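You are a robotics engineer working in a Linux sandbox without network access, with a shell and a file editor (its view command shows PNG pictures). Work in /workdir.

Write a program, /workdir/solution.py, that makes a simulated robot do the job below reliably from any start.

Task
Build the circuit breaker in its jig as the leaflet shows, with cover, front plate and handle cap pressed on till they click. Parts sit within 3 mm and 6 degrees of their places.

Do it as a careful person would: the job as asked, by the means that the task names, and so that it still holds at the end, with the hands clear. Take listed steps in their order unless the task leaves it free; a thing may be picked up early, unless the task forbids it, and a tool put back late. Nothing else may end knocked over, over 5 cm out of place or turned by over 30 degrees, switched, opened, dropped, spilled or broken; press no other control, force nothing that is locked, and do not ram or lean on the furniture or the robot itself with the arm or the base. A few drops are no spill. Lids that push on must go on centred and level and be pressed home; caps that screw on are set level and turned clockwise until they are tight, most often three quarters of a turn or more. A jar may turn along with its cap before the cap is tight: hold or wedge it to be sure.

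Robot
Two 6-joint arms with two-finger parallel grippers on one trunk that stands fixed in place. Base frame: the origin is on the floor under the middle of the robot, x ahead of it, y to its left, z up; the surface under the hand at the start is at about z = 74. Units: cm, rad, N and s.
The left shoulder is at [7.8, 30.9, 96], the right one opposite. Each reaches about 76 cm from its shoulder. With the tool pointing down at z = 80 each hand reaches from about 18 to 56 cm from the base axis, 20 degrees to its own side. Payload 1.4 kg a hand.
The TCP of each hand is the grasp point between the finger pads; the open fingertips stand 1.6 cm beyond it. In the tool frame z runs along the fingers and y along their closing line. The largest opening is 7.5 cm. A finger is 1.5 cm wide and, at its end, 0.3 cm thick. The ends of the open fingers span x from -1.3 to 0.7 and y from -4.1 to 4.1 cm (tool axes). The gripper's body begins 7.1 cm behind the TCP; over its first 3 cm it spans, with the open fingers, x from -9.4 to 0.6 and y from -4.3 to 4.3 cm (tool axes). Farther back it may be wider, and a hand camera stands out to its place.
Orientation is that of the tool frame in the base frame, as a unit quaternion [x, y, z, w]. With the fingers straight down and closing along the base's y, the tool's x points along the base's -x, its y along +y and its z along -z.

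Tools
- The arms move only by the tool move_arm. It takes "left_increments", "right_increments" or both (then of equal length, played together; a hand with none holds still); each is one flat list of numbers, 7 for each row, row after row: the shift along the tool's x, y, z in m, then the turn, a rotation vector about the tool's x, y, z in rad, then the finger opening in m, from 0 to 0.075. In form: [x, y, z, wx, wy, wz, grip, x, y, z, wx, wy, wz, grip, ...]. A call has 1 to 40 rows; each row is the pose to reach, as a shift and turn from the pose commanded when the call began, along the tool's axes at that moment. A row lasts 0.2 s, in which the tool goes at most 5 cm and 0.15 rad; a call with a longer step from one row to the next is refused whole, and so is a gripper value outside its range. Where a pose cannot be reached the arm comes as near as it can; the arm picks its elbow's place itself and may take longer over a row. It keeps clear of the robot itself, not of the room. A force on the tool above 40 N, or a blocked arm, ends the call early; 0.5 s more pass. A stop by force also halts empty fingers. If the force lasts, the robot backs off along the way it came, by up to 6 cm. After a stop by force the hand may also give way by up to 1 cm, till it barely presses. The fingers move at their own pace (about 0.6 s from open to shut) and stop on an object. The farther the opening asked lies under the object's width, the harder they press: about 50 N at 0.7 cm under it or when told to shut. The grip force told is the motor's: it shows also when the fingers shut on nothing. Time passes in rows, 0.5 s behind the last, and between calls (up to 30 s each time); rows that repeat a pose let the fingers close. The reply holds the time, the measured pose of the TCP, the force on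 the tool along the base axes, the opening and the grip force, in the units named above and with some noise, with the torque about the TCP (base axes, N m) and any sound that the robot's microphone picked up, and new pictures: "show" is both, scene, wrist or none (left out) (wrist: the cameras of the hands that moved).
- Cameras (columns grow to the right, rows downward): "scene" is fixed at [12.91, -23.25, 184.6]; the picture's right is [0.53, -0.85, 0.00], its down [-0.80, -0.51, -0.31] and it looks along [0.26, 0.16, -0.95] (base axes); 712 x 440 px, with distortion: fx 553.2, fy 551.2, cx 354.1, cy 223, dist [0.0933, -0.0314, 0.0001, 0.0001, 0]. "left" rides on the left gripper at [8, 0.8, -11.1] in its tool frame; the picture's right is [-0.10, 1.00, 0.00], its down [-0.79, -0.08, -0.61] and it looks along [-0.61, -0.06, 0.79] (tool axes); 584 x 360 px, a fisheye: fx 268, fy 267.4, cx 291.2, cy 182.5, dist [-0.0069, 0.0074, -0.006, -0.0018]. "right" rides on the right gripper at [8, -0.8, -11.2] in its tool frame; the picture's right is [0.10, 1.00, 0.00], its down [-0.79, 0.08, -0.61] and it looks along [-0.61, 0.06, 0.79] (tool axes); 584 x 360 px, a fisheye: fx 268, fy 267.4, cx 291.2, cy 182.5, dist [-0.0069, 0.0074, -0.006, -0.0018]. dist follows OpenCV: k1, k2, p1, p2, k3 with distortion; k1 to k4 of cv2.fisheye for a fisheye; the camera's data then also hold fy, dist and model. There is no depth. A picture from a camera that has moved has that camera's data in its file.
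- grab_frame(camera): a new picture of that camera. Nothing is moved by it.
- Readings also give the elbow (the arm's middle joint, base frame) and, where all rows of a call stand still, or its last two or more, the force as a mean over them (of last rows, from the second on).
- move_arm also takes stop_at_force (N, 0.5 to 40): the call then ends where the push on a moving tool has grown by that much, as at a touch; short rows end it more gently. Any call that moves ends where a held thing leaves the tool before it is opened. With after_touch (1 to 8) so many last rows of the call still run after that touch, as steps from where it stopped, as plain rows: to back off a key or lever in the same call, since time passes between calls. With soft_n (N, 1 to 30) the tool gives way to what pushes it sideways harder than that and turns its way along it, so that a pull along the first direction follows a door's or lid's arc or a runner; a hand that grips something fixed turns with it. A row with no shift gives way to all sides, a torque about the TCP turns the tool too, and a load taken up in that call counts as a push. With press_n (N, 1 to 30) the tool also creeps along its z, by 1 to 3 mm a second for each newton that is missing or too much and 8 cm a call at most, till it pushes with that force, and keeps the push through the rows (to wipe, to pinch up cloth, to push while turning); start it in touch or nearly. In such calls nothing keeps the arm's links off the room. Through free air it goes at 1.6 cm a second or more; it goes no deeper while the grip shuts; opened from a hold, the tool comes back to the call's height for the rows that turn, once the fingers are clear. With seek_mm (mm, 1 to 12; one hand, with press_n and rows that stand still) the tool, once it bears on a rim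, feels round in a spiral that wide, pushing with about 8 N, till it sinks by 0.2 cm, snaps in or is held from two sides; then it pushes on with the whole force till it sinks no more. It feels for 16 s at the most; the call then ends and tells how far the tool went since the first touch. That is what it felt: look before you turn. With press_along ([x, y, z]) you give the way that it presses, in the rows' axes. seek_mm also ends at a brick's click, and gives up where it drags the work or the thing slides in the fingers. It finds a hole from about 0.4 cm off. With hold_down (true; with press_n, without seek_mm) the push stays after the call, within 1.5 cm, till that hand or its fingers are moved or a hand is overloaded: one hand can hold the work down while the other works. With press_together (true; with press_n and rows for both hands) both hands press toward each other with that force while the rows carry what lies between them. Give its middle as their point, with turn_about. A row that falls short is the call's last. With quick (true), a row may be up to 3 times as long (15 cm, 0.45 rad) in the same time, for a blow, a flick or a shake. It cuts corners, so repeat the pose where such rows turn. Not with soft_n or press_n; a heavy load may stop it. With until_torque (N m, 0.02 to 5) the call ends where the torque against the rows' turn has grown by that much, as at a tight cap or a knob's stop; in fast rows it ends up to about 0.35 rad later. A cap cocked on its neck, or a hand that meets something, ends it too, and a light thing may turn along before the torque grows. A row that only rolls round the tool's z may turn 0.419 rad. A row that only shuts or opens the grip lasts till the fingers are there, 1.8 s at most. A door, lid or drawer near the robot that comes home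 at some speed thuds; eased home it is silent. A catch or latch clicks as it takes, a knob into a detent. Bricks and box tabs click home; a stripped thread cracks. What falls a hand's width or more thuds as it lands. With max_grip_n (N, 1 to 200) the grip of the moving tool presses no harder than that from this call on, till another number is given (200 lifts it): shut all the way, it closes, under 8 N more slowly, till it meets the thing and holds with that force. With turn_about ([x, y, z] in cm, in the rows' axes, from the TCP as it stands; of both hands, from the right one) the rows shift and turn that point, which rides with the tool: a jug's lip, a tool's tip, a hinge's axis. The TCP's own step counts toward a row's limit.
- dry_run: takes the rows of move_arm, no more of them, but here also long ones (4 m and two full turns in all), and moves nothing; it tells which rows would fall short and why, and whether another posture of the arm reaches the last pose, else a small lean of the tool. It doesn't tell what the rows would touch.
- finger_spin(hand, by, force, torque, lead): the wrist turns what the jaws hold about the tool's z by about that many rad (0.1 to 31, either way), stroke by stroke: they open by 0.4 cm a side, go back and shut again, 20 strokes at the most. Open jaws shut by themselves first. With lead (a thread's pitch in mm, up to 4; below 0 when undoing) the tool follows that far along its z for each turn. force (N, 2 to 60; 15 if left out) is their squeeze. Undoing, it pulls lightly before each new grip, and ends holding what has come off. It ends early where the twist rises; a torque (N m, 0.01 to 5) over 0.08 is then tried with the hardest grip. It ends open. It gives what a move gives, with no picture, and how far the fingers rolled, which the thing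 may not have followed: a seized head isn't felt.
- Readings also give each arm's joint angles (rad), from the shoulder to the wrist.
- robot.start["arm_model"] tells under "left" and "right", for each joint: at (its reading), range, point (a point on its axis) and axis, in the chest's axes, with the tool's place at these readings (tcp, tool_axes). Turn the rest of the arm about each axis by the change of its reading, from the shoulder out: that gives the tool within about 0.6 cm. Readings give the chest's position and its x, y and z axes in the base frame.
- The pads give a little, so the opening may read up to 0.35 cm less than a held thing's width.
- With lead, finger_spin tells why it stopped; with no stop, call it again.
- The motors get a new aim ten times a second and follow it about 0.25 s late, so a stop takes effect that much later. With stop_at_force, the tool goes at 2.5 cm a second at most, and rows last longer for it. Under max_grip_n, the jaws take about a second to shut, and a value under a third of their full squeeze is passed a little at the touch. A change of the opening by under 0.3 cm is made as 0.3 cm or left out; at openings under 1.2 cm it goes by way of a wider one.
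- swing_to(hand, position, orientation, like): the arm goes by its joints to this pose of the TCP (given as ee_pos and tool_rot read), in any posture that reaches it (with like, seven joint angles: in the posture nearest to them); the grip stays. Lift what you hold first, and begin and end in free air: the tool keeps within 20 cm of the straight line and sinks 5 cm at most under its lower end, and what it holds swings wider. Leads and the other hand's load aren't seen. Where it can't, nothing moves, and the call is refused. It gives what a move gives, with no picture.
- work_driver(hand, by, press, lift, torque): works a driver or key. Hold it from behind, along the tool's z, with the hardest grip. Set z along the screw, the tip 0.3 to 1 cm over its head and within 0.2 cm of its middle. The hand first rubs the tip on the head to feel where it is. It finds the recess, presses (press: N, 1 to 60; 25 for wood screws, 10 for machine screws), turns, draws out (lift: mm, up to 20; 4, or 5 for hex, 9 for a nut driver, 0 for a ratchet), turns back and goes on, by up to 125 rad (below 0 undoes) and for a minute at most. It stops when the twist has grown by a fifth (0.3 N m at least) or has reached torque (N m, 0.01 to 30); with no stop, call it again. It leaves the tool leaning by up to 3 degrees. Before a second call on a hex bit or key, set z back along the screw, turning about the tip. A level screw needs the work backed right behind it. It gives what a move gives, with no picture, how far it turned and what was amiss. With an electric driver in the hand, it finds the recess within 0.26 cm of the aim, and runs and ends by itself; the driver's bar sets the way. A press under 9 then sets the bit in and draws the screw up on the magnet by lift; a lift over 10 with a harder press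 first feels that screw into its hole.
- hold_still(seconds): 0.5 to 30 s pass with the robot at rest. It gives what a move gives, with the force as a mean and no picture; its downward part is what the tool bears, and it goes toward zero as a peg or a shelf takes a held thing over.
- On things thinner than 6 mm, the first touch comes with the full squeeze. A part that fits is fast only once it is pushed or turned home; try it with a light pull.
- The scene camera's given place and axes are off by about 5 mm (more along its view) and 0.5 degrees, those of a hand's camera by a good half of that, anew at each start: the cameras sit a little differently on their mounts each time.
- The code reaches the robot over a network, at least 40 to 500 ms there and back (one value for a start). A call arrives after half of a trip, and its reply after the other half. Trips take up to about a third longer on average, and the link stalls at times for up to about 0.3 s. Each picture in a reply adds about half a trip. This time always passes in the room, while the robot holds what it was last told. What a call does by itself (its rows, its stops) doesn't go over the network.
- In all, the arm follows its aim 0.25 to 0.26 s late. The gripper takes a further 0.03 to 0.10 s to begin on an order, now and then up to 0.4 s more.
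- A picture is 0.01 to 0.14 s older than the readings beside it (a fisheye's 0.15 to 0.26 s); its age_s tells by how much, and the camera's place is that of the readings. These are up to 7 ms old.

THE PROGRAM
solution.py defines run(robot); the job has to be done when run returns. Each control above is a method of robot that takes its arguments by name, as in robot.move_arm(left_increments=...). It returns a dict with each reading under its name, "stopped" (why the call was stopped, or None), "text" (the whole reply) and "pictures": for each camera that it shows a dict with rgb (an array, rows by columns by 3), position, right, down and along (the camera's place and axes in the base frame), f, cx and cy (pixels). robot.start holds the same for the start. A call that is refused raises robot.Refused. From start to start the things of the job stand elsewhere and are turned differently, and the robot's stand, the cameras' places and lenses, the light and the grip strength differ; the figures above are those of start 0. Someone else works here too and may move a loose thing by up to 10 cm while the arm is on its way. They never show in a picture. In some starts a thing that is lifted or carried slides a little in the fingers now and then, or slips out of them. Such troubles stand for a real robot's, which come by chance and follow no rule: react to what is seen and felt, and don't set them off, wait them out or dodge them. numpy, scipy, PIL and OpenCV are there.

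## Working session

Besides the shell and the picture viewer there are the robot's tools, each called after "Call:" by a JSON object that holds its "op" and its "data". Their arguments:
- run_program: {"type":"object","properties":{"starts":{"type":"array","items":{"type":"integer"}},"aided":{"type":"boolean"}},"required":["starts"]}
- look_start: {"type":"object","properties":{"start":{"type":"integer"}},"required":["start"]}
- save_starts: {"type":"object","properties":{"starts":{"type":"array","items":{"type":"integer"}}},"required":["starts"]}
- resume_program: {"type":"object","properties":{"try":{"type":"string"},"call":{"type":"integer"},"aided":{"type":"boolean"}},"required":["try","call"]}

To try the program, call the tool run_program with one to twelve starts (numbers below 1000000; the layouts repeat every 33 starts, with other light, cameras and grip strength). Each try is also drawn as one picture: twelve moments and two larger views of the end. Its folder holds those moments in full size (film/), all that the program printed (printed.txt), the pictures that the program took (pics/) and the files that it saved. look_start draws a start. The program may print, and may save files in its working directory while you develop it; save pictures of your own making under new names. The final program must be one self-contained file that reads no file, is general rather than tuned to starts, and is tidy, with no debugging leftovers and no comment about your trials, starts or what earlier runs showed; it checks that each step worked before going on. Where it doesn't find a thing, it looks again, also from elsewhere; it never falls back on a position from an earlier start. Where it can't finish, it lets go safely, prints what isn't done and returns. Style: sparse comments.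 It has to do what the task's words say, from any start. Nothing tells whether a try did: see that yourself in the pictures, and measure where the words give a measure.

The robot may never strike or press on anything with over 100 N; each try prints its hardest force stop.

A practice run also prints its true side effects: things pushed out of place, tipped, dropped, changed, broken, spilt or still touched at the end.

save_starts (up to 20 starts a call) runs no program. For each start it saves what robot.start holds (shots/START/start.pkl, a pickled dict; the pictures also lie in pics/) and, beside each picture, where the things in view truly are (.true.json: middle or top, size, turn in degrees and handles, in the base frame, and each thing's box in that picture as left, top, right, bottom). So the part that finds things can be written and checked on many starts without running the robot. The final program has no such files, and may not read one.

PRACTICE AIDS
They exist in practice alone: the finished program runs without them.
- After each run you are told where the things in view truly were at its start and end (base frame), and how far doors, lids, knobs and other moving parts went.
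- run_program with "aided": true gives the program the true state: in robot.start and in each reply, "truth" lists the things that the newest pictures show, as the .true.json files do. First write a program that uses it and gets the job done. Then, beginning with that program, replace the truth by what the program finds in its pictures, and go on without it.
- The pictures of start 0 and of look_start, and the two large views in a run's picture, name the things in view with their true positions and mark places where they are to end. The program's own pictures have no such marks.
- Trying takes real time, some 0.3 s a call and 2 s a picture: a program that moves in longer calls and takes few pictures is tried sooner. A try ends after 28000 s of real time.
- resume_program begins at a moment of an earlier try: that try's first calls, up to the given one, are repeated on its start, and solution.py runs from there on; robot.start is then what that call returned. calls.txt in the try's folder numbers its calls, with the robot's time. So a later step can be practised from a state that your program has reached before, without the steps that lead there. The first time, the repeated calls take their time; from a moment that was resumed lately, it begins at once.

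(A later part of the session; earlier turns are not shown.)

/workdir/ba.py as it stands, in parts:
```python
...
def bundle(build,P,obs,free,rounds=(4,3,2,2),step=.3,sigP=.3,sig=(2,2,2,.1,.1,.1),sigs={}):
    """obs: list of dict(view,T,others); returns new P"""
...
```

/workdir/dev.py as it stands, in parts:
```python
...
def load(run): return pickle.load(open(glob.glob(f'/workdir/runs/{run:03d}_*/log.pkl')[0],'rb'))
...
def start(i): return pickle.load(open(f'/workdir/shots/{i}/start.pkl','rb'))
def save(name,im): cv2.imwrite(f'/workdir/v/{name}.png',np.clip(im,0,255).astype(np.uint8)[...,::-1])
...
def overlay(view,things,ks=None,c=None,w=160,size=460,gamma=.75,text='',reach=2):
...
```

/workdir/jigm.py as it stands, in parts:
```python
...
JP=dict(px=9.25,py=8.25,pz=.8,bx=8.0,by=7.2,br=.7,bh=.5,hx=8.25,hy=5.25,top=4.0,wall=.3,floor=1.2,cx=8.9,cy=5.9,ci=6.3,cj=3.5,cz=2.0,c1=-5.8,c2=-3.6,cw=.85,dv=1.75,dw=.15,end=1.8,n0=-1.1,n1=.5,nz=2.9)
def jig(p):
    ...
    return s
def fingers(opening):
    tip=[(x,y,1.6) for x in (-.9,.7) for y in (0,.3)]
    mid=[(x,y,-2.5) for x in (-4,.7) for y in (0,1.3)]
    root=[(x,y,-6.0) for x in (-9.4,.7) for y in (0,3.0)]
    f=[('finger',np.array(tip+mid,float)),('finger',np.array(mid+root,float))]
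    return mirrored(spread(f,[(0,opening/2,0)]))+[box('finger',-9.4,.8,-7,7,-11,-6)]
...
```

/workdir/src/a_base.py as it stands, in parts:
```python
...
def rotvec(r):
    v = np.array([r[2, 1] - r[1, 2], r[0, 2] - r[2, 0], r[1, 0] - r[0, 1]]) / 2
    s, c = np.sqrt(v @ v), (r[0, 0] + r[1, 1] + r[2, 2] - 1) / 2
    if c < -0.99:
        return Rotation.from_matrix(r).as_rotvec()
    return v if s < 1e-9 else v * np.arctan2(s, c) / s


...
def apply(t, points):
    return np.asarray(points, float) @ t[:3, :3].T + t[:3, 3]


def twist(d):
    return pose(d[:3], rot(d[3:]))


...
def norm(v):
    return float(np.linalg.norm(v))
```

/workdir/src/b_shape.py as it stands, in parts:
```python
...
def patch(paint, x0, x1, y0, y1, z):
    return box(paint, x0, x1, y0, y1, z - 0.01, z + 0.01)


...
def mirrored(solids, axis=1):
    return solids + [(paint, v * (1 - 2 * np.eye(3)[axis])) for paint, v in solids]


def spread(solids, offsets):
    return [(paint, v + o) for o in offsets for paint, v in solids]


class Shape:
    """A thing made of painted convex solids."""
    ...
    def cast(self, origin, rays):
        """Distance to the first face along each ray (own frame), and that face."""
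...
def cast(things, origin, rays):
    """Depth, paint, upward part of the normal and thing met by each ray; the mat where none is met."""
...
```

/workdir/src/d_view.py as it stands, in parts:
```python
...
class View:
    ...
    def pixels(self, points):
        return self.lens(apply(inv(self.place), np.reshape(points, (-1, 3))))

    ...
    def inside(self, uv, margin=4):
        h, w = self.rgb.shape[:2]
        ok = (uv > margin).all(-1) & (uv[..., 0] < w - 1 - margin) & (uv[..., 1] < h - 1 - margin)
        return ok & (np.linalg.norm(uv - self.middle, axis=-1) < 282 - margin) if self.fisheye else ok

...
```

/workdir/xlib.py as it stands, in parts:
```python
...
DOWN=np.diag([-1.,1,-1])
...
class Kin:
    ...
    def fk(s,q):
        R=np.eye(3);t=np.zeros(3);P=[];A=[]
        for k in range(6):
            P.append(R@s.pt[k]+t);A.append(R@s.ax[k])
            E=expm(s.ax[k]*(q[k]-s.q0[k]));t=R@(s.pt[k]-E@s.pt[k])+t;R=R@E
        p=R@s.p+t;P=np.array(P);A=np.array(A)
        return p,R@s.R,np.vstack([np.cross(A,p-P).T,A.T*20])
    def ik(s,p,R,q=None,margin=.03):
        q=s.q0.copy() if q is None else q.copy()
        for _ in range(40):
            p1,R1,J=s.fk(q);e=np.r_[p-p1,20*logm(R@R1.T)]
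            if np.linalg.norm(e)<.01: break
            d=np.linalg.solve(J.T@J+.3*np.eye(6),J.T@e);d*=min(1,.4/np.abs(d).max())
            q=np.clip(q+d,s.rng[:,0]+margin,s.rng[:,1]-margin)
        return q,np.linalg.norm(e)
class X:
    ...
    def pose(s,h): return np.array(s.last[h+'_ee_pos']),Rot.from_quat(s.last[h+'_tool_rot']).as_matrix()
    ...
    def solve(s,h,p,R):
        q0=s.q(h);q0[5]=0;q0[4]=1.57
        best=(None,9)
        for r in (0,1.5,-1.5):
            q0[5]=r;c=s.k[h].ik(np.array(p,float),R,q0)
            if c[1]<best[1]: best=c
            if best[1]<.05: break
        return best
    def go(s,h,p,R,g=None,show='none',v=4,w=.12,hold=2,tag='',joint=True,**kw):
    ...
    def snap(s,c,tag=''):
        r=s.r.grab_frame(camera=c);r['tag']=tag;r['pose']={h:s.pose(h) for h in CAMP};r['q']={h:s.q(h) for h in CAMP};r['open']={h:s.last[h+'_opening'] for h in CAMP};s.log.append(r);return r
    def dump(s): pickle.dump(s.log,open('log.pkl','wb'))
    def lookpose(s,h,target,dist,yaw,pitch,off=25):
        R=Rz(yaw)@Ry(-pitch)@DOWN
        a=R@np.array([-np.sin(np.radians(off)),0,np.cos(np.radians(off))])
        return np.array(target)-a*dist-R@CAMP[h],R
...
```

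View /workdir/v/a.png

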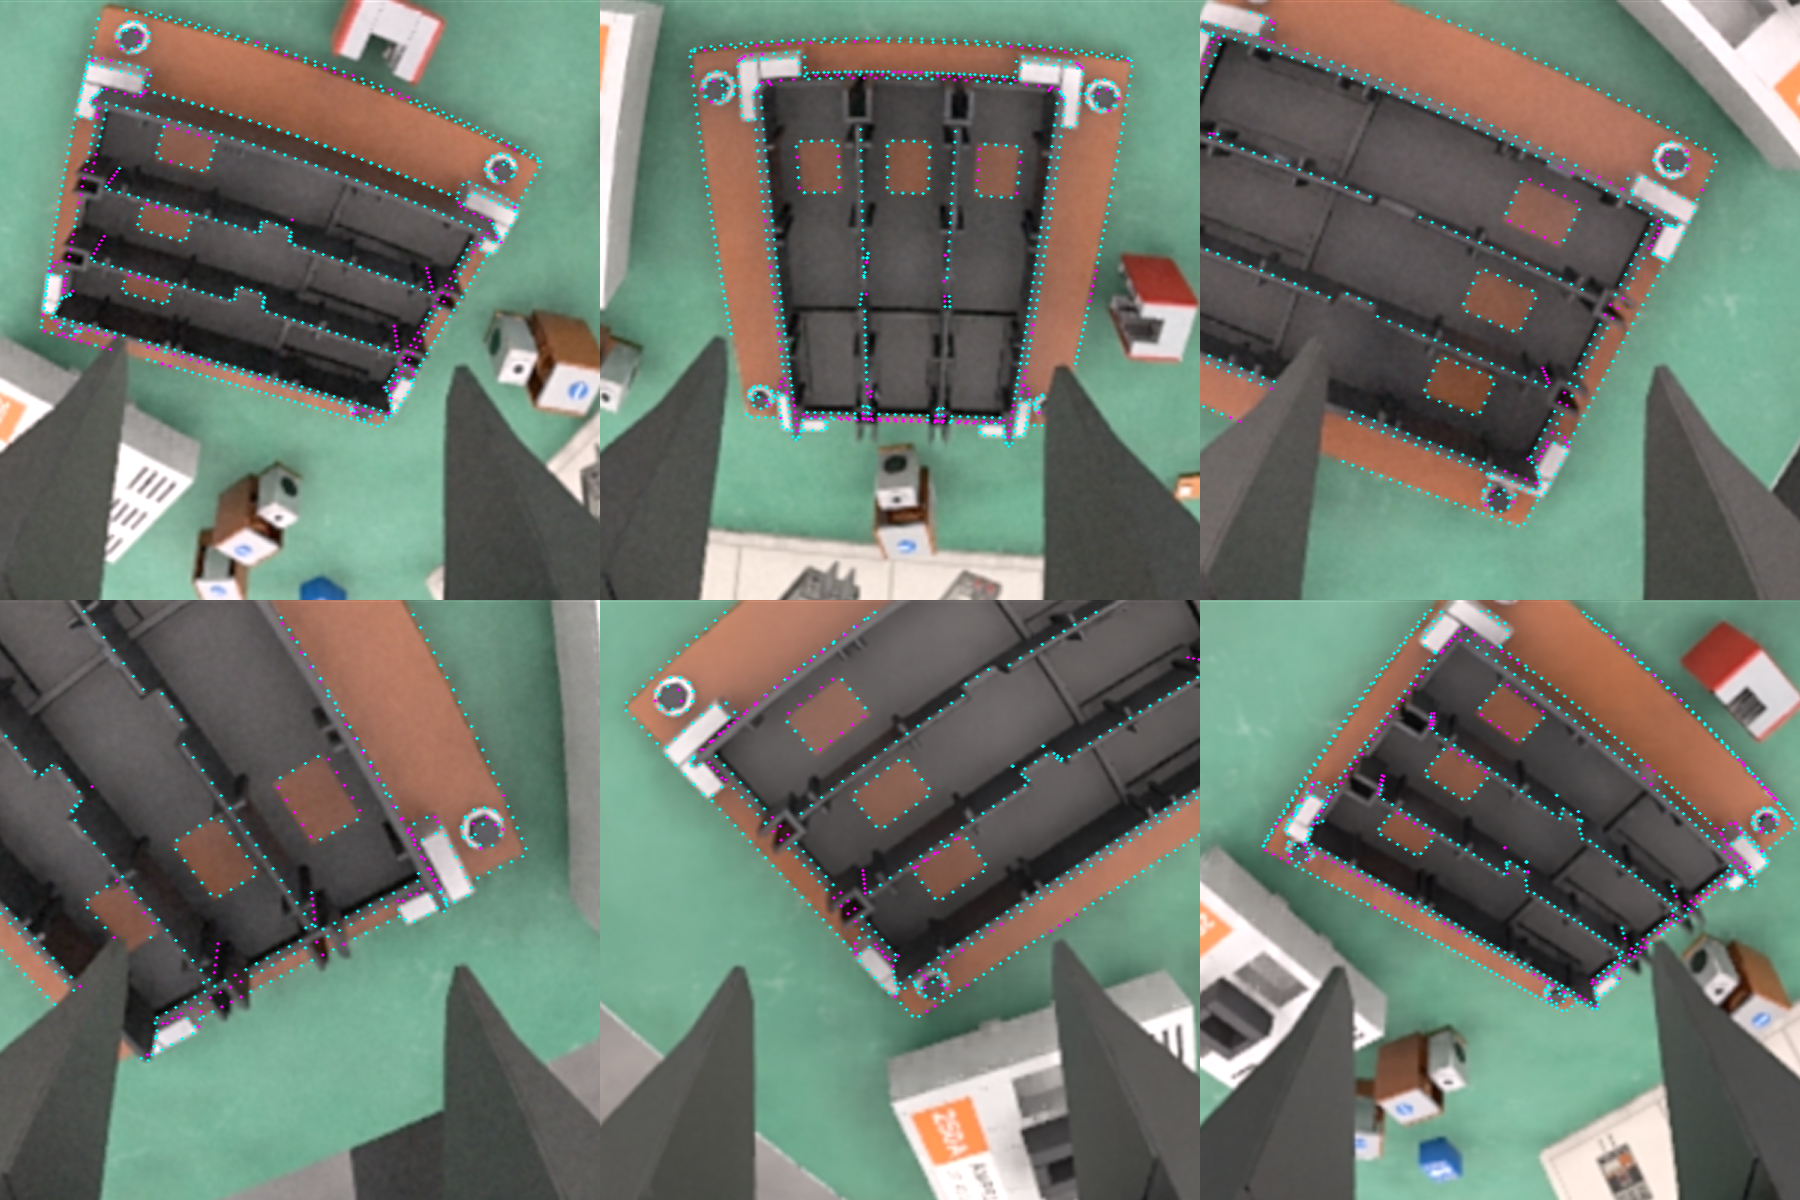

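```bash
cd /workdir; cat >> ba.py <<'E'
def fuse(obs,shape,origin,u,v,nu,nv,s,tol=.25,gain=1,gamma=1,ticks=True,minn=1):
    """median picture of the plane origin+a*u+b*v (object frame), a along columns, b along rows"""
    A,B=np.meshgrid(np.arange(int(nu*s))/s,np.arange(int(nv*s))/s)
    X=np.array(origin)+A[...,None]*u+B[...,None]*v;acc=np.zeros(A.shape+(3,));W=np.zeros(A.shape)
    st=4
    for o in obs:
        vw=o['view'];eye=vw.place[:3,3];Xw=apply(o['T'],X.reshape(-1,3));uv=vw.pixels(Xw).reshape(A.shape+(2,))
        im=cv2.remap(vw.rgb,*uv.astype(np.float32).transpose(2,0,1),cv2.INTER_CUBIC)
        Xs=Xw.reshape(X.shape)[::st,::st];d=Xs.reshape(-1,3)-eye;r=np.linalg.norm(d,axis=1);d/=r[:,None]
        dep=cast([(shape,o['T'])]+o['others'],eye,d)[0]
        n=o['T'][:3,:3]@np.cross(v,u)
        w=((dep>r-tol)*np.maximum(-d@n,0)**2*(20/r)**4).reshape(Xs.shape[:2])
        w=cv2.resize(w,A.shape[::-1])*vw.inside(uv)
        acc+=im*w[...,None];W+=w
    im=(acc/np.maximum(W,1e-6)[...,None]).astype(np.float32)
    im=im+1.2*(im-cv2.GaussianBlur(im,(0,0),s*.08))
    im=np.ascontiguousarray((np.clip(im*gain/255,0,1)**gamma*255).astype(np.uint8))
    if ticks:
        a0=np.dot(origin,u);b0=np.dot(origin,v)
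        for k in range(int(np.ceil(a0)),int(a0+nu)+1):
            x=int((k-a0)*s);cv2.line(im,(x,0),(x,10),(255,255,0));cv2.putText(im,str(int(k*u.sum())),(x+2,20),0,.45,(255,255,0))
            for m in range(int(np.ceil(b0)),int(b0+nv)+1): cv2.circle(im,(x,int((m-b0)*s)),1,(0,255,255),-1)
        for k in range(int(np.ceil(b0)),int(b0+nv)+1):
            y=int((k-b0)*s);cv2.line(im,(0,y),(10,y),(255,255,0));cv2.putText(im,str(int(k*v.sum())),(12,y+4),0,.45,(255,255,0))
    return im
E
cat > /tmp/t.py <<'E'
import sys; sys.path.insert(0,'/workdir')
from ba import *
P,obs=pickle.load(open('/workdir/jigfit.pkl','rb'))
J=Shape(jig(P),.4)
a=fuse(obs,J,(-9,5.8,P['top']),EX,-EY,18,8.3,100,gain=2.4)
b=fuse(obs,J,(-9,5.8,P['floor']+.1),EX,-EY,18,8.3,100,gain=2.4)
save('a',np.vstack([a,b]))
E
python3 /tmp/t.py
cat > fkfit.py <<'E'
from ba import *
from xlib import Kin
from scipy.optimize import least_squares
P,obs=pickle.load(open('/workdir/jigfit.pkl','rb'))
st=start(37)
for h in ('right','left'):
    O=[o for o in obs if o['h']==h];K=Kin(st,h)
    for o in O:
        o['rel']=inv(o['T'])@o['view'].told;o['mount']=inv(o['tool'])@o['view'].told
        p,R,Jq=K.fk(o['q']);o['Jq']=Jq
        true=pose((45,-5,74))@o['rel']@inv(o['mount'])
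        print(np.round(o['q'],2),np.round(true[:3,3]-o['tool'][:3,3],2),np.round(np.degrees(rotvec(true[:3,:3]@o['tool'][:3,:3].T)),1),np.round(np.degrees(rotvec(o['tool'][:3,:3].T@true[:3,:3])),1))
E
python3 fkfit.py | awk 'NR%2==0'
```

```text
[0.38 0.65 1.54 0.91 1.33 1.76] [ 0.13 -0.46 -0.28] [-0.4  1.1  1.5] [ 1.5 -0.2 -1.1]
[0.54 0.78 1.36 1.03 1.58 1.29] [ 0.29 -0.51 -0.28] [-0.7  1.5  1.5] [ 1.6  0.6 -1.6]
[0.42 0.95 0.99 1.3  1.35 1.15] [ 0.4  -0.29 -0.19] [0.1 0.9 1.4] [ 0.8  0.7 -1.2]
[0.67 1.03 0.78 1.21 2.17 1.38] [ 0.45 -0.85 -0.3 ] [-1.4  2.4  1.3] [ 1.4  0.9 -2.6]
[0.59 0.8  1.29 0.77 1.8  0.69] [ 0.29 -0.42 -0.43] [-1.2  1.8  1.8] [ 0.7  1.7 -2.2]
[0.63 0.68 1.47 0.52 1.97 0.68] [ 0.47 -0.59 -0.49] [-1.7  2.   1.7] [ 0.6  1.8 -2.5]
[ 0.55  0.74  1.44  0.61  1.56 -0.02] [ 0.16 -0.24 -0.39] [-0.5  1.6  2. ] [-1.2  1.6 -1.7]
[ 0.51  0.57  1.68  0.28  1.55 -0.05] [ 0.17 -0.19 -0.51] [-0.9  1.5  2.1] [-1.2  1.7 -1.7]
[ 0.48  0.78  1.33  0.77  1.32 -0.76] [-0.08 -0.08 -0.26] [-0.5  1.4  1.6] [-1.7  0.9 -1.1]
[ 0.37  0.66  1.44  0.6   1.12 -0.79] [-0.08  0.02 -0.19] [-0.2  1.1  1.8] [-1.8  0.5 -0.9]
[ 0.45  0.91  1.07  1.11  1.22 -1.42] [-0.22 -0.1  -0.17] [-0.2  1.5  1.6] [-1.9 -0.3 -1. ]
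[ 0.52  0.74  1.13  1.26  1.46 -1.35] [-0.2  -0.18 -0.31] [-0.2  1.9  1.6] [-2.  -0.3 -1.3]
[ 0.73  0.63  1.63  0.91  1.55 -1.75] [-0.23 -0.66 -0.43] [-0.4  1.9  1.2] [-1.5 -1.2 -1.2]
[ 0.52  0.81  0.95  1.4   1.46 -1.97] [-0.3  -0.29 -0.35] [0.  1.6 1.5] [-1.1 -1.3 -1.4]
[ 0.96  0.87  1.12  1.11  1.82 -1.7 ] [-0.6  -1.59  1.33] [-1.2 -3.1 -3.3] [-3.2  2.2  2.5]
[ 0.64  1.04  0.8   1.04  1.31 -0.75] [-0.35 -0.66  1.05] [-0.8 -5.1 -3.3] [-3.4 -1.5  4.9]
[ 0.54  0.9   1.    0.83  1.12 -0.78] [-0.41 -0.44  1.19] [-0.5 -5.7 -2.7] [-3.1 -1.3  5.4]
[0.75 0.95 0.75 1.3  1.57 0.02] [-0.57 -0.73  0.85] [-1.7 -4.5 -3.3] [-1.3 -4.4  3.5]
[0.74 1.03 0.74 1.04 1.81 0.66] [-1.06 -0.87  1.13] [-0.5 -4.6 -2.9] [ 1.4 -4.6  2.6]
[0.72 1.06 0.74 1.32 1.59 1.29] [-0.98 -1.21  0.76] [-0.8 -4.7 -3.7] [ 3.2 -3.5  3.7]
[0.57 0.91 1.07 1.12 1.31 1.79] [-0.89 -1.02  0.93] [-0.5 -5.6 -3.4] [ 4.4 -1.5  4.7]
```

View /workdir/v/a.png

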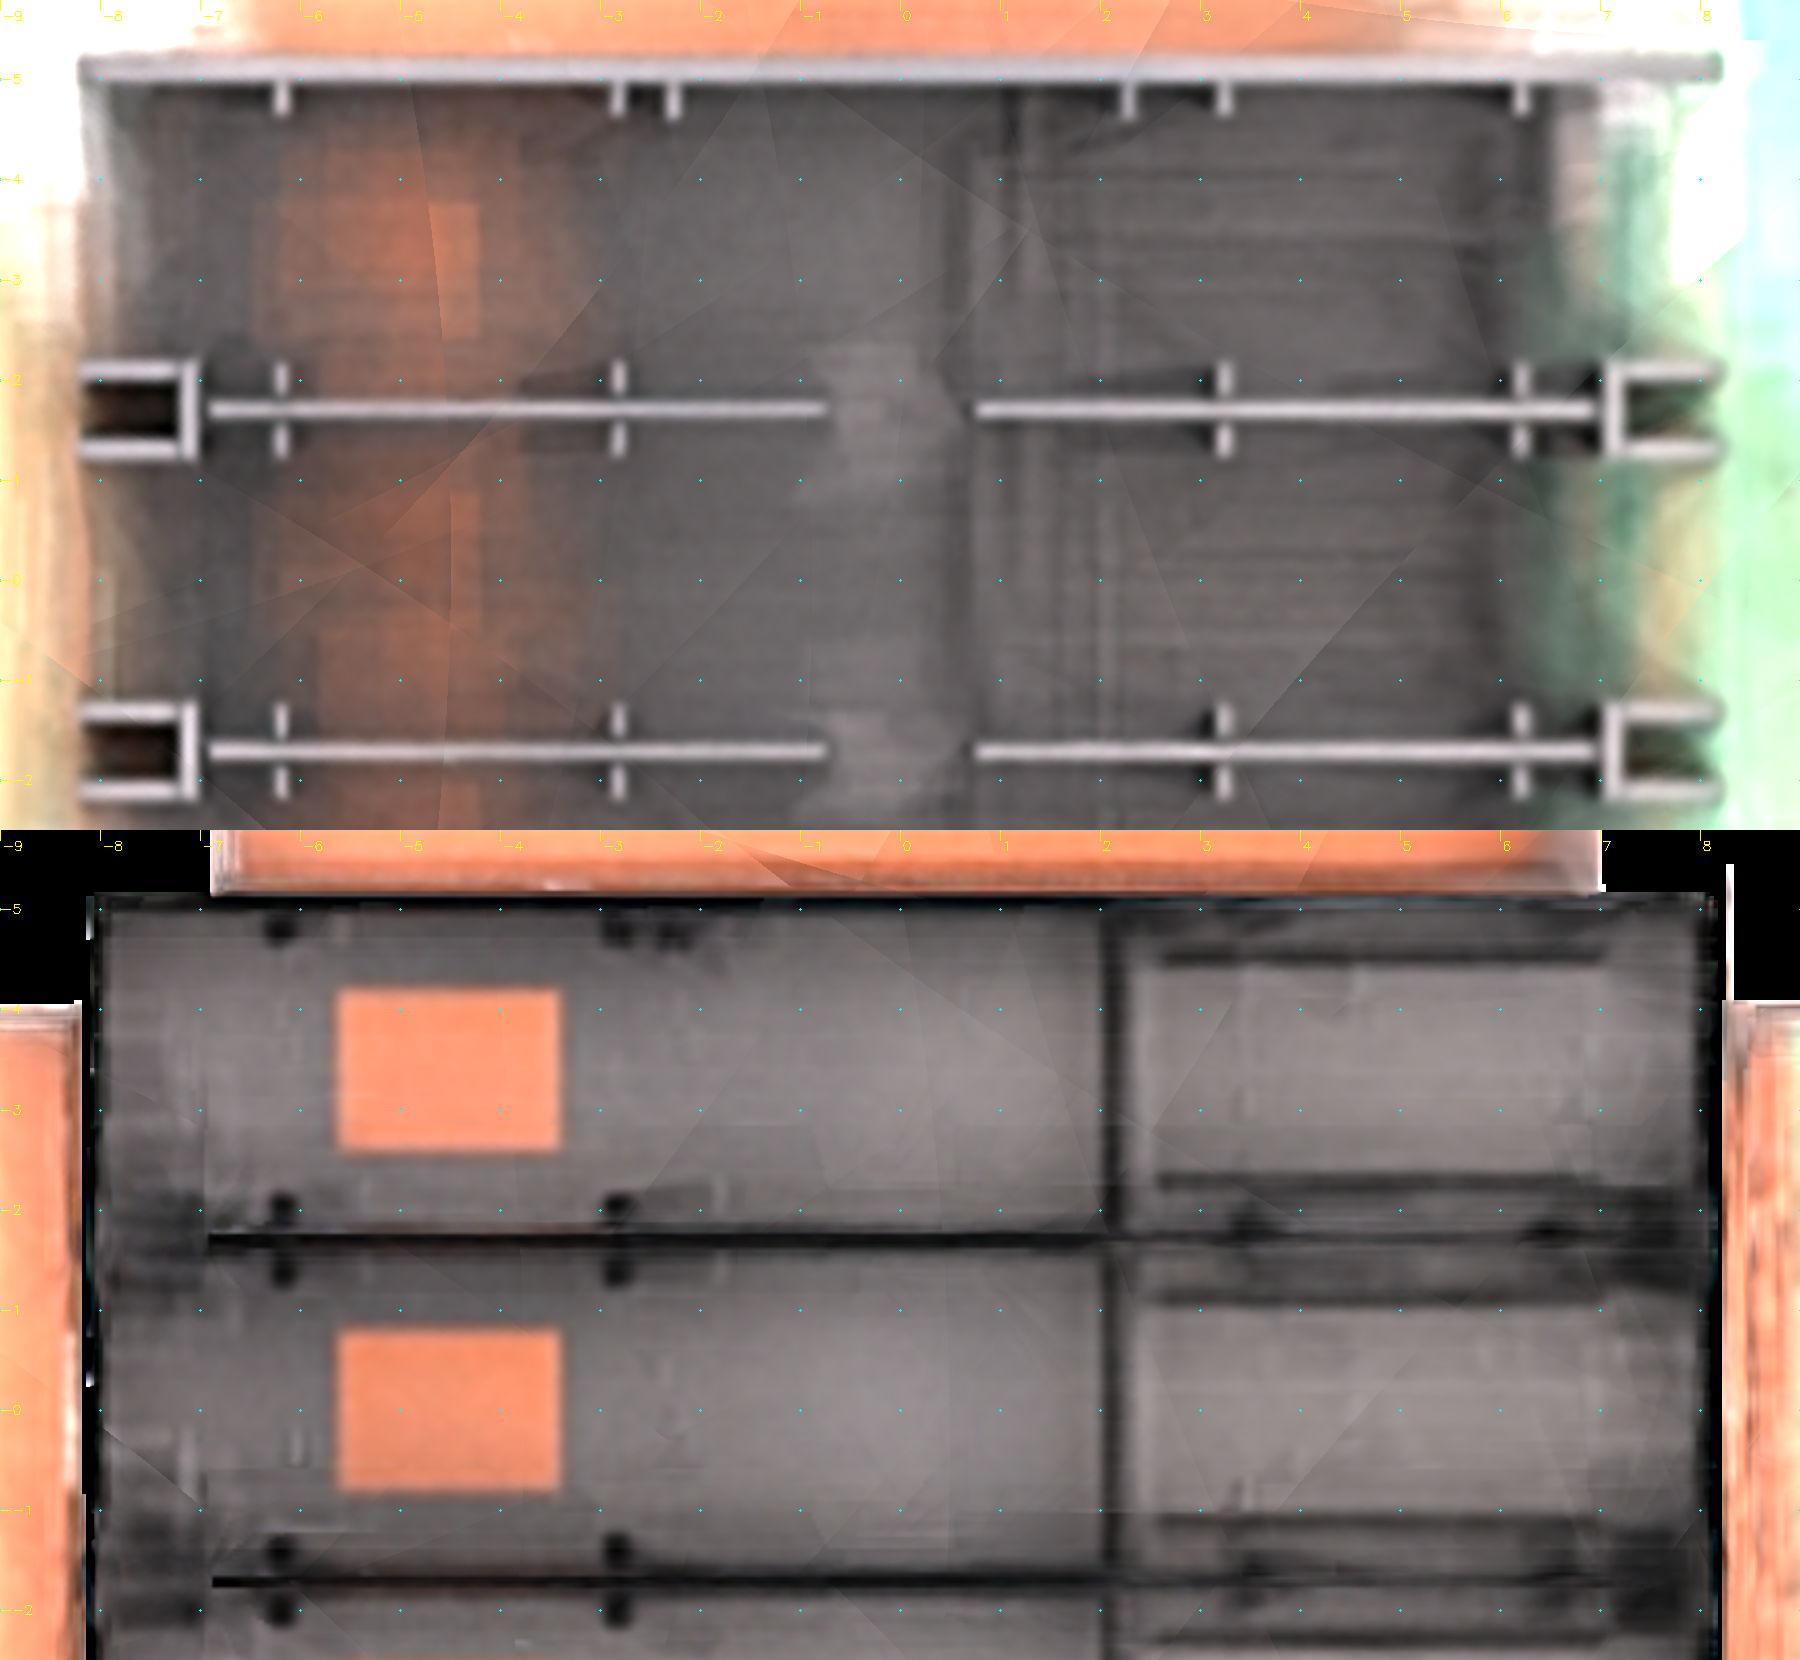

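```bash
cd /workdir
cat > /tmp/e.py <<'E'
s=open('/workdir/jigm.py').read()
a=s.index('JP=');b=s.index('def fingers')
s=s[:a]+'''JP=dict(px=9.46,py=8.32,pz=.84,bx=7.9,by=7.3,br=.68,bh=.5,wh=.1,hr=.45,hx=8.27,hy=5.25,top=3.64,wall=.27,floor=1.36,cx=9.11,cy=6.12,gap=.03,ci=6.79,cj=3.89,cz=2.08,c1=-5.61,c2=-3.4,cw=.8,dv=1.7,dw=.08,end=1.98,ew=.25,n0=.7,nz=2.37,
 s0=7.04,s1=7.2,si=.33,so=.48,r0=2.1,r1=2.35,rz=1.7,rail=1.05,railz=1.55,rl=.48,ra=-6.2,rb=-2.8,rc=3.25,rd=6.22,re=2.28)
def jig(p):
    g=type('P',(),p)
    s=[box('board',-g.px,g.px,-g.py,g.py,0,g.pz),box('black',-g.hx+.01,g.hx-.01,-g.hy+.01,g.hy-.01,g.pz,g.floor)]
    s+=mirrored(mirrored([peg('steel',(g.bx,g.by,g.pz),g.br,g.wh,sides=12),peg('hole',(g.bx,g.by,g.pz),g.hr,g.bh,sides=6),
        box('steel',g.ci,g.cx,g.hy+g.gap,g.cy,g.pz,g.cz),box('steel',g.hx+g.gap,g.cx,g.cj,g.hy+g.gap,g.pz,g.cz),
        box('black',g.n0,g.s0-.1,g.dv-g.dw,g.dv+g.dw,g.floor,g.top),box('black',g.s0,g.s1,g.dv-g.so,g.dv+g.so,g.floor,g.top),
        box('black',g.s1,g.hx,g.dv-g.so,g.dv-g.si,g.floor,g.top),box('black',g.s1,g.hx,g.dv+g.si,g.dv+g.so,g.floor,g.top),
        box('black',g.re-.07,g.re+.07,4.6,g.hy-g.wall,g.floor,g.top)]),0)
    s+=mirrored([box('black',-g.hx,g.hx,g.hy-g.wall,g.hy,g.pz,g.top),box('black',-g.n0,g.n0,g.dv-g.dw,g.dv+g.dw,g.floor,g.nz)])
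    for x in (g.ra,g.rb,g.rc,g.rd): s+=mirrored([box('black',x-.07,x+.07,g.dv-g.rl,g.dv+g.rl,g.floor,g.top),box('black',x-.07,x+.07,3*g.dv-g.rl,g.hy-g.wall,g.floor,g.top)])
    s+=mirrored([box('black',g.hx-g.ew,g.hx,-g.hy+g.wall,g.hy-g.wall,g.pz,g.end)],0)
    s+=[box('black',g.r0,g.r1,-g.hy+g.wall,g.hy-g.wall,g.floor,g.rz)]
    s+=spread([patch('board',g.c1,g.c2,-g.cw,g.cw,g.floor)],[(0,-2*g.dv,0),(0,0,0),(0,2*g.dv,0)])
    return s
'''+s[b:]
open('/workdir/jigm.py','w').write(s)
E
python3 /tmp/e.py; cat > /tmp/t.py <<'E'
import sys; sys.path.insert(0,'/workdir')
from ba import *
P,obs=pickle.load(open('/workdir/jigfit.pkl','rb'))
P=bundle(jig,JP,obs,[n for n in JP if n not in ('hy',)],rounds=(3,2,2,2),step=.25)
for o in obs: o.pop('ol')
pickle.dump((P,obs),open('/workdir/jigfit.pkl','wb'))
E
python3 /tmp/t.py
cat > fkfit.py <<'E'
from ba import *
from xlib import Kin
from scipy.optimize import least_squares
P,obs=pickle.load(open('/workdir/jigfit.pkl','rb'))
st=start(37)
def torque(K,q):
    # gravity moments of unit masses at elbow, wrist and hand about each joint
    R=np.eye(3);t=np.zeros(3);Pt=[];A=[]
    for k in range(6):
        Pt.append(R@K.pt[k]+t);A.append(R@K.ax[k]);E=rot(K.ax[k]*(q[k]-K.q0[k]));t=R@(K.pt[k]-E@K.pt[k])+t;R=R@E
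    tcp=R@K.p+t;hand=tcp+R@K.R@np.array([-4,0,-12])
    ms=[(2,Pt[2],1.),(3,Pt[3],.8),(6,hand,1.)]
    return np.array([sum(m*A[j]@np.cross(c-Pt[j],(0,0,-9.81))/100 for n,c,m in ms if n>j) for j in range(6)])
for mode in ('off','off+mount','off+mount+sag','off+mount+sag+base'):
  print(mode)
  for h in ('right','left'):
    O=[o for o in obs if o['h']==h];K=Kin(st,h)
    for o in O:
        o['rel']=inv(o['T'])@o['view'].told;o['mount']=inv(o['tool'])@o['view'].told
        q,e=K.ik(o['tool'][:3,3],o['tool'][:3,:3],o['q'],0);o['qq']=q;o['tau']=torque(K,q)
    def res(x,pr=True):
        out=[]
        for o in O:
            q=o['qq']+x[:6]+(o['tau']*x[13:19] if 'sag' in mode else 0)
            p,R,_=K.fk(q);p0,R0,_=K.fk(o['qq']);T=pose(p,R)@inv(pose(p0,R0))@o['tool']
            C=T@o['mount']@(twist(x[6:12]) if 'mount' in mode else np.eye(4))
            rel=o['rel'].copy();rel[:3,3]*=1+x[12]
            Jg=pose((45,-5,74))@(twist(x[19:25]) if 'base' in mode else np.eye(4))
            a=Jg@rel@inv(o['mount']);b=C@inv(o['mount'])
            out.append(np.r_[a[:3,3]-b[:3,3],rotvec(a[:3,:3]@b[:3,:3].T)*15])
        out=np.array(out)
        return np.r_[out.ravel()/.05,x/np.r_[[.1]*6,[.3]*3,[.01]*3,.02,[.01]*6,[.5]*3,[.01]*3]] if pr else out
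    x=least_squares(res,np.zeros(25)).x;r=res(x,False)
    print(h,'rms',r[:,:3].std(0),np.degrees(r[:,3:].std(0)/15),'\n  off',np.degrees(x[:6]).round(2),'mount',x[6:9],np.degrees(x[9:12]).round(2),'scale',x[12].round(4),'\n  sag',np.degrees(x[13:19]).round(2),'base',x[19:22],np.degrees(x[22:]).round(2))
    if 'base' in mode:
        dq=np.array([np.linalg.solve(K.fk(o['qq'])[2],np.r_[e[:3],e[3:]/15*20]) for o,e in zip(O,r)]);print('  joint res',np.degrees(dq).std(0))
E
python3 fkfit.py
```

```text
reach 3 median 0.268 inl 0.81
reach 2 median 0.25 inl 0.82
reach 2 median 0.25 inl 0.82
reach 2 median 0.25 inl 0.82
px=9.46, py=8.32, pz=0.81, bx=7.90, by=7.30, br=0.67, bh=0.54, wh=0.08, hr=0.48, hx=8.25, top=3.62, wall=0.27, floor=1.31, cx=9.11, cy=6.12, gap=0.16, ci=6.79, cj=3.89, cz=2.04, c1=-5.61, c2=-3.40, cw=0.81, dv=1.70, dw=0.11, end=1.92, ew=0.26, n0=0.65, nz=2.36, s0=7.02, s1=7.23, si=0.28, so=0.49, r0=2.09, r1=2.31, rz=1.80, rail=1.05?, railz=1.55?, rl=0.46, ra=-6.19, rb=-2.83, rc=3.22, rd=6.18, re=2.27
off
right rms [0.232 0.19  0.099] [0.265 0.285 0.204] 
  off [-0.69  0.76 -1.58  2.24 -0.67 -1.96] mount [0. 0. 0.] [0. 0. 0.] scale 0.0224 
  sag [0. 0. 0. 0. 0. 0.] base [0. 0. 0.] [0. 0. 0.]
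left rms [0.155 0.263 0.138] [0.313 0.364 0.168] 
  off [ 2.   -3.38  6.39 -6.85  2.06 -1.91] mount [0. 0. 0.] [0. 0. 0.] scale -0.0421 
  sag [0. 0. 0. 0. 0. 0.] base [0. 0. 0.] [0. 0. 0.]
off+mount
right rms [0.128 0.151 0.083] [0.254 0.186 0.178] 
  off [-0.77  0.94 -1.5   2.08 -0.59 -2.04] mount [ 0.122 -0.002  0.385] [-0.11  0.37  0.02] scale 0.002 
  sag [0. 0. 0. 0. 0. 0.] base [0. 0. 0.] [0. 0. 0.]
left rms [0.151 0.207 0.138] [0.263 0.262 0.153] 
  off [ 2.11 -3.17  5.66 -6.15  2.15 -1.84] mount [ 0.115  0.034 -0.527] [-0.45  0.02 -0.12] scale -0.0159 
  sag [0. 0. 0. 0. 0. 0.] base [0. 0. 0.] [0. 0. 0.]
off+mount+sag
right rms [0.086 0.131 0.077] [0.323 0.162 0.178] 
  off [-0.77  1.84  0.5   2.29 -0.58 -2.04] mount [ 0.129 -0.073  0.427] [-0.17  0.36  0.02] scale 0.0014 
  sag [ 0.   -0.08 -0.54  1.39 -0.95 -0.01] base [0. 0. 0.] [0. 0. 0.]
left rms [0.14  0.192 0.098] [0.281 0.249 0.163] 
  off [ 2.11 -6.86  9.37 -6.15  2.15 -1.84] mount [ 0.109 -0.105 -0.362] [-0.54  0.02 -0.13] scale -0.0173 
  sag [-0.    0.34 -0.83  1.59  1.08  0.  ] base [0. 0. 0.] [0. 0. 0.]
off+mount+sag+base
right rms [0.051 0.064 0.046] [0.184 0.131 0.14 ] 
  off [-0.52 -1.56  1.17  1.48 -0.94 -1.46] mount [ 0.113 -0.082  0.46 ] [-0.22  0.22  0.01] scale 0.002 
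  sag [-0.    0.05 -0.04  0.8   0.41 -0.01] base [-0.78  -0.037  0.311] [ 0.45  0.01 -0.41]
  joint res [0.136 0.187 0.303 0.268 0.184 0.134]
left rms [0.093 0.078 0.052] [0.172 0.109 0.131] 
  off [ 1.38 -1.13  2.31 -4.42  1.78 -2.87] mount [ 0.06  -0.118 -0.464] [-0.41 -0.2  -0.17] scale -0.0037 
  sag [-0.    0.07 -0.38  1.   -0.05 -0.  ] base [ 1.241 -0.474 -0.35 ] [-0.29  0.01 -0.56]
  joint res [0.165 0.388 0.7   0.452 0.163 0.101]
```

```bash
cd /workdir
cat xlib.py > solution.py; cat >> solution.py <<'E'
def run(robot):
    x=X(robot)
    T={'right':[('trip',49.9,-28.2,76.5,82),('shunt',57.9,-30.4,75.5,82),('alarm',53.7,-44.8,75.5,79),('plate',30.5,-39.5,75,80),('cover',38.5,-23,77,84)],
       'left':[('fixed',32.7,38,75.5,81),('split',45.6,38.3,76.3,83),('rack',45,29,77,84),('cap',29.5,30,75,80),('cross',33.7,21,75.5,81),('toggle',44.6,13.6,78,85),('fixed',57,39.4,75.5,81)]}
    x.go('left',[28,40,97],DOWN)
    for h in T:
        b=np.array([6,30 if h=='left' else -30])
        for i,(n,*c,zmin) in enumerate(T[h]):
            az=np.degrees(np.arctan2(*(np.array(c[:2])-b)[::-1]))
            ys=[-112,-70,-25,25,70,112]
            for y in (ys if i%2==0 else ys[::-1]):
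                for pitch,off in ((-8,20),(25,25)):
                    for d in np.arange(14,30,.5):
                        p,R=x.lookpose(h,c,d,az+y,pitch,off=off)
                        if p[2]>zmin: break
                    if x.solve(h,p,R)[1]<.05:
                        x.go(h,p,R,tag=n,hold=3);x.snap(h,n)
            p,R=x.pose(h);x.go(h,[p[0],p[1],max(p[2],87)],R)
        x.go(h,[30,1.3*b[1],96],DOWN)
    x.dump()
E
```

```text
(no output)
```

Call:
{"op": "run_program", "data": {"starts": [37], "aided": true}}

```text
start 37: the program ran to its end; ended at 349 s after 225 calls; force stops 0; side effects: none; picture: runs/008_start37/film.png
truly, at the start (base frame, cm): fixed contact middle [32.7, 38.0, 75.7], turned 149.0 degrees; splitter pack middle [58.4, 6.3, 76.0], turned 155.0 degrees; trip unit middle [59.2, -4.9, 76.2], turned -78.0 degrees; fixed contact middle [59.3, 14.7, 75.7], turned 8.0 degrees; splitter pack middle [45.6, 38.3, 76.0], turned 177.0 degrees; trip unit middle [49.9, -28.2, 76.2], turned 28.0 degrees; fixed contact middle [57.0, 39.4, 75.7], turned -152.0 degrees; splitter pack middle [45.9, 5.8, 76.0], turned 0.0 degrees; trip unit middle [50.1, -21.0, 76.2], turned 156.0 degrees; contact crossbar middle [33.7, 21.0, 75.3], turned -8.0 degrees; toggle mechanism middle [44.6, 13.6, 77.8], turned 72.0 degrees; alarm switch middle [53.7, -44.8, 75.1], turned 144.0 degrees; shunt release middle [57.9, -30.4, 75.1], turned 60.0 degrees; phase barrier middle [41.1, 29.0, 77.3], turned 0.0 degrees; phase barrier middle [43.7, 29.0, 77.3], turned 0.0 degrees; phase barrier middle [46.3, 29.0, 77.3], turned 0.0 degrees
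truly, at the end (base frame, cm): fixed contact middle [32.7, 38.0, 75.7], turned 149.0 degrees; splitter pack middle [58.4, 6.3, 76.0], turned 155.0 degrees; trip unit middle [59.2, -4.9, 76.2], turned -78.0 degrees; fixed contact middle [59.3, 14.7, 75.7], turned 8.0 degrees; splitter pack middle [45.6, 38.3, 76.0], turned 177.0 degrees; trip unit middle [49.9, -28.2, 76.2], turned 28.0 degrees; fixed contact middle [57.0, 39.4, 75.7], turned -152.0 degrees; splitter pack middle [45.9, 5.8, 76.0], turned 0.0 degrees; trip unit middle [50.1, -21.0, 76.2], turned 156.0 degrees; contact crossbar middle [33.7, 21.0, 75.3], turned -8.0 degrees; toggle mechanism middle [44.6, 13.6, 77.8], turned 72.0 degrees; alarm switch middle [53.7, -44.8, 75.1], turned 144.0 degrees; shunt release middle [57.9, -30.4, 75.1], turned 60.0 degrees; phase barrier middle [41.1, 29.0, 77.3], turned 0.0 degrees; phase barrier middle [43.7, 29.0, 77.3], turned 0.0 degrees; phase barrier middle [46.3, 29.0, 77.3], turned 0.0 degrees
.4  0.5] [-0.7, -0.4, -0.6] 7.51 None [-0.02  0.12  2.19  0.82  1.44  1.62]
toggle left [45.44 15.8  85.46] err [0.14 0.05 0.92] [-0.1 -1.2 -0. ] [-2.5, 0.9, -0.2] 7.51 None [0.19 0.56 1.6  0.93 1.44 1.74]
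toggle left [46.7  14.68 85.46] err [0.13 0.01 0.09] [-0.6  0.3  1. ] [-3.6, 0.1, -0.5] 7.51 None [0.22 0.87 1.11 1.23 1.44 1.05]
toggle left [42.1   9.74 85.14] err [-0.01 -0.11 -0.63] [ 0.2  1.4 -1. ] [2.6, -1.7, -1.3] 7.51 None [0.58 0.61 1.56 0.91 1.99 1.37]
toggle left [40.1  12.64 85.14] err [-0.13 -0.06  0.08] [ 0.5 -0.5  0.6] [2.7, -1.9, 0.0] 7.51 None [0.52 0.33 1.97 0.46 1.81 0.52]
toggle left [45.49 11.42 85.46] err [ 0.17 -0.12  0.68] [-0.6 -1.7 -0.1] [-2.5, 0.5, 0.1] 7.51 None [ 0.49  1.07  0.71  1.46  1.62 -0.34]
toggle left [40.98 16.43 85.14] err [-0.07  0.11 -0.6 ] [ 0.8  1.8 -0.1] [3.0, -2.1, 0.0] 7.51 None [ 0.33  0.34  1.99  0.46  1.37 -0.47]
toggle left [43.68 11.43 85.46] err [-0.11  0.16  0.65] [-1.6 -0.7  0.7] [-3.2, 3.0, 0.3] 7.51 None [ 0.59  0.76  1.27  1.16  1.67 -1.02]
toggle left [44.04 18.16 85.14] err [ 0.2  -0.25 -0.47] [ 1.6  0.8 -0.8] [3.6, -1.5, 0.9] 7.51 None [ 0.24  0.56  1.63  0.89  1.17 -1.38]
toggle left [42.46 12.6  85.46] err [0.29 0.14 0.1 ] [-1.1 -0.8  0.7] [2.3, -0.5, 0.9] 7.51 None [ 0.6   0.52  1.7   0.87  1.7  -1.75]
 left [42.75 12.74 87.  ] err [-0.63  0.43 -0.67] [ 0.9  1.2 -0.1] [-0.3, 0.5, -1.8] 7.51 None [ 0.6   0.5   1.7   0.92  1.7  -1.75]
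fixed left [55.69 36.98 81.  ] err [ 0.45 -0.86  1.38] [-0.2 -1.3 -0.5] [-3.5, -0.3, -0.1] 7.51 None [ 0.01  0.95  1.09  1.05  1.7  -1.77]
fixed left [54.99 41.25 81.03] err [ 0.2   0.22 -0.01] [ 0.6  0.1 -0.5] [-0.3, -0.3, 0.2] 7.51 None [-0.28  1.    1.01  1.02  1.16 -1.31]
fixed left [54.27 39.28 81.03] err [-0.05  0.18 -0.88] [-1.5  0.8  0.3] [4.1, 0.6, -0.5] 7.51 None [-0.23  0.8   1.43  0.53  1.36 -0.43]
fixed left [55.33 37.23 81.03] err [-0.28 -0.18 -0.3 ] [ 0.2  0.2 -0.1] [-1.6, 0.5, -0.5] 7.51 None [-0.11  0.8   1.41  0.55  1.78  0.46]
fixed left [57.36 36.69 81.03] err [0.44 0.06 1.25] [-0.1 -1.2 -0.2] [-5.7, 0.0, -0.1] 7.51 None [-0.07  1.05  0.86  1.1   1.99  1.3 ]
fixed left [56.26 42.05 81.  ] err [-0.31 -0.23 -0.68] [ 0.8  0.9 -0.5] [3.9, 0.4, 0.5] 7.51 None [-0.35  1.06  0.97  1.1   1.45  1.78]
 left [55.95 41.82 87.  ] err [-0.07 -0.12 -0.66] [-0.4  0.3  0.4] [-1.1, -0.6, -0.8] 7.51 None [-0.35  1.01  0.81  1.31  1.45  1.78]
 left [30. 39. 96.] err [0.17 0.05 0.47] [-0.5 -0.6  1.3] [1.6, 0.3, 0.7] 7.51 None [-0.31  0.1   1.78  1.25  1.56 -0.29]
```

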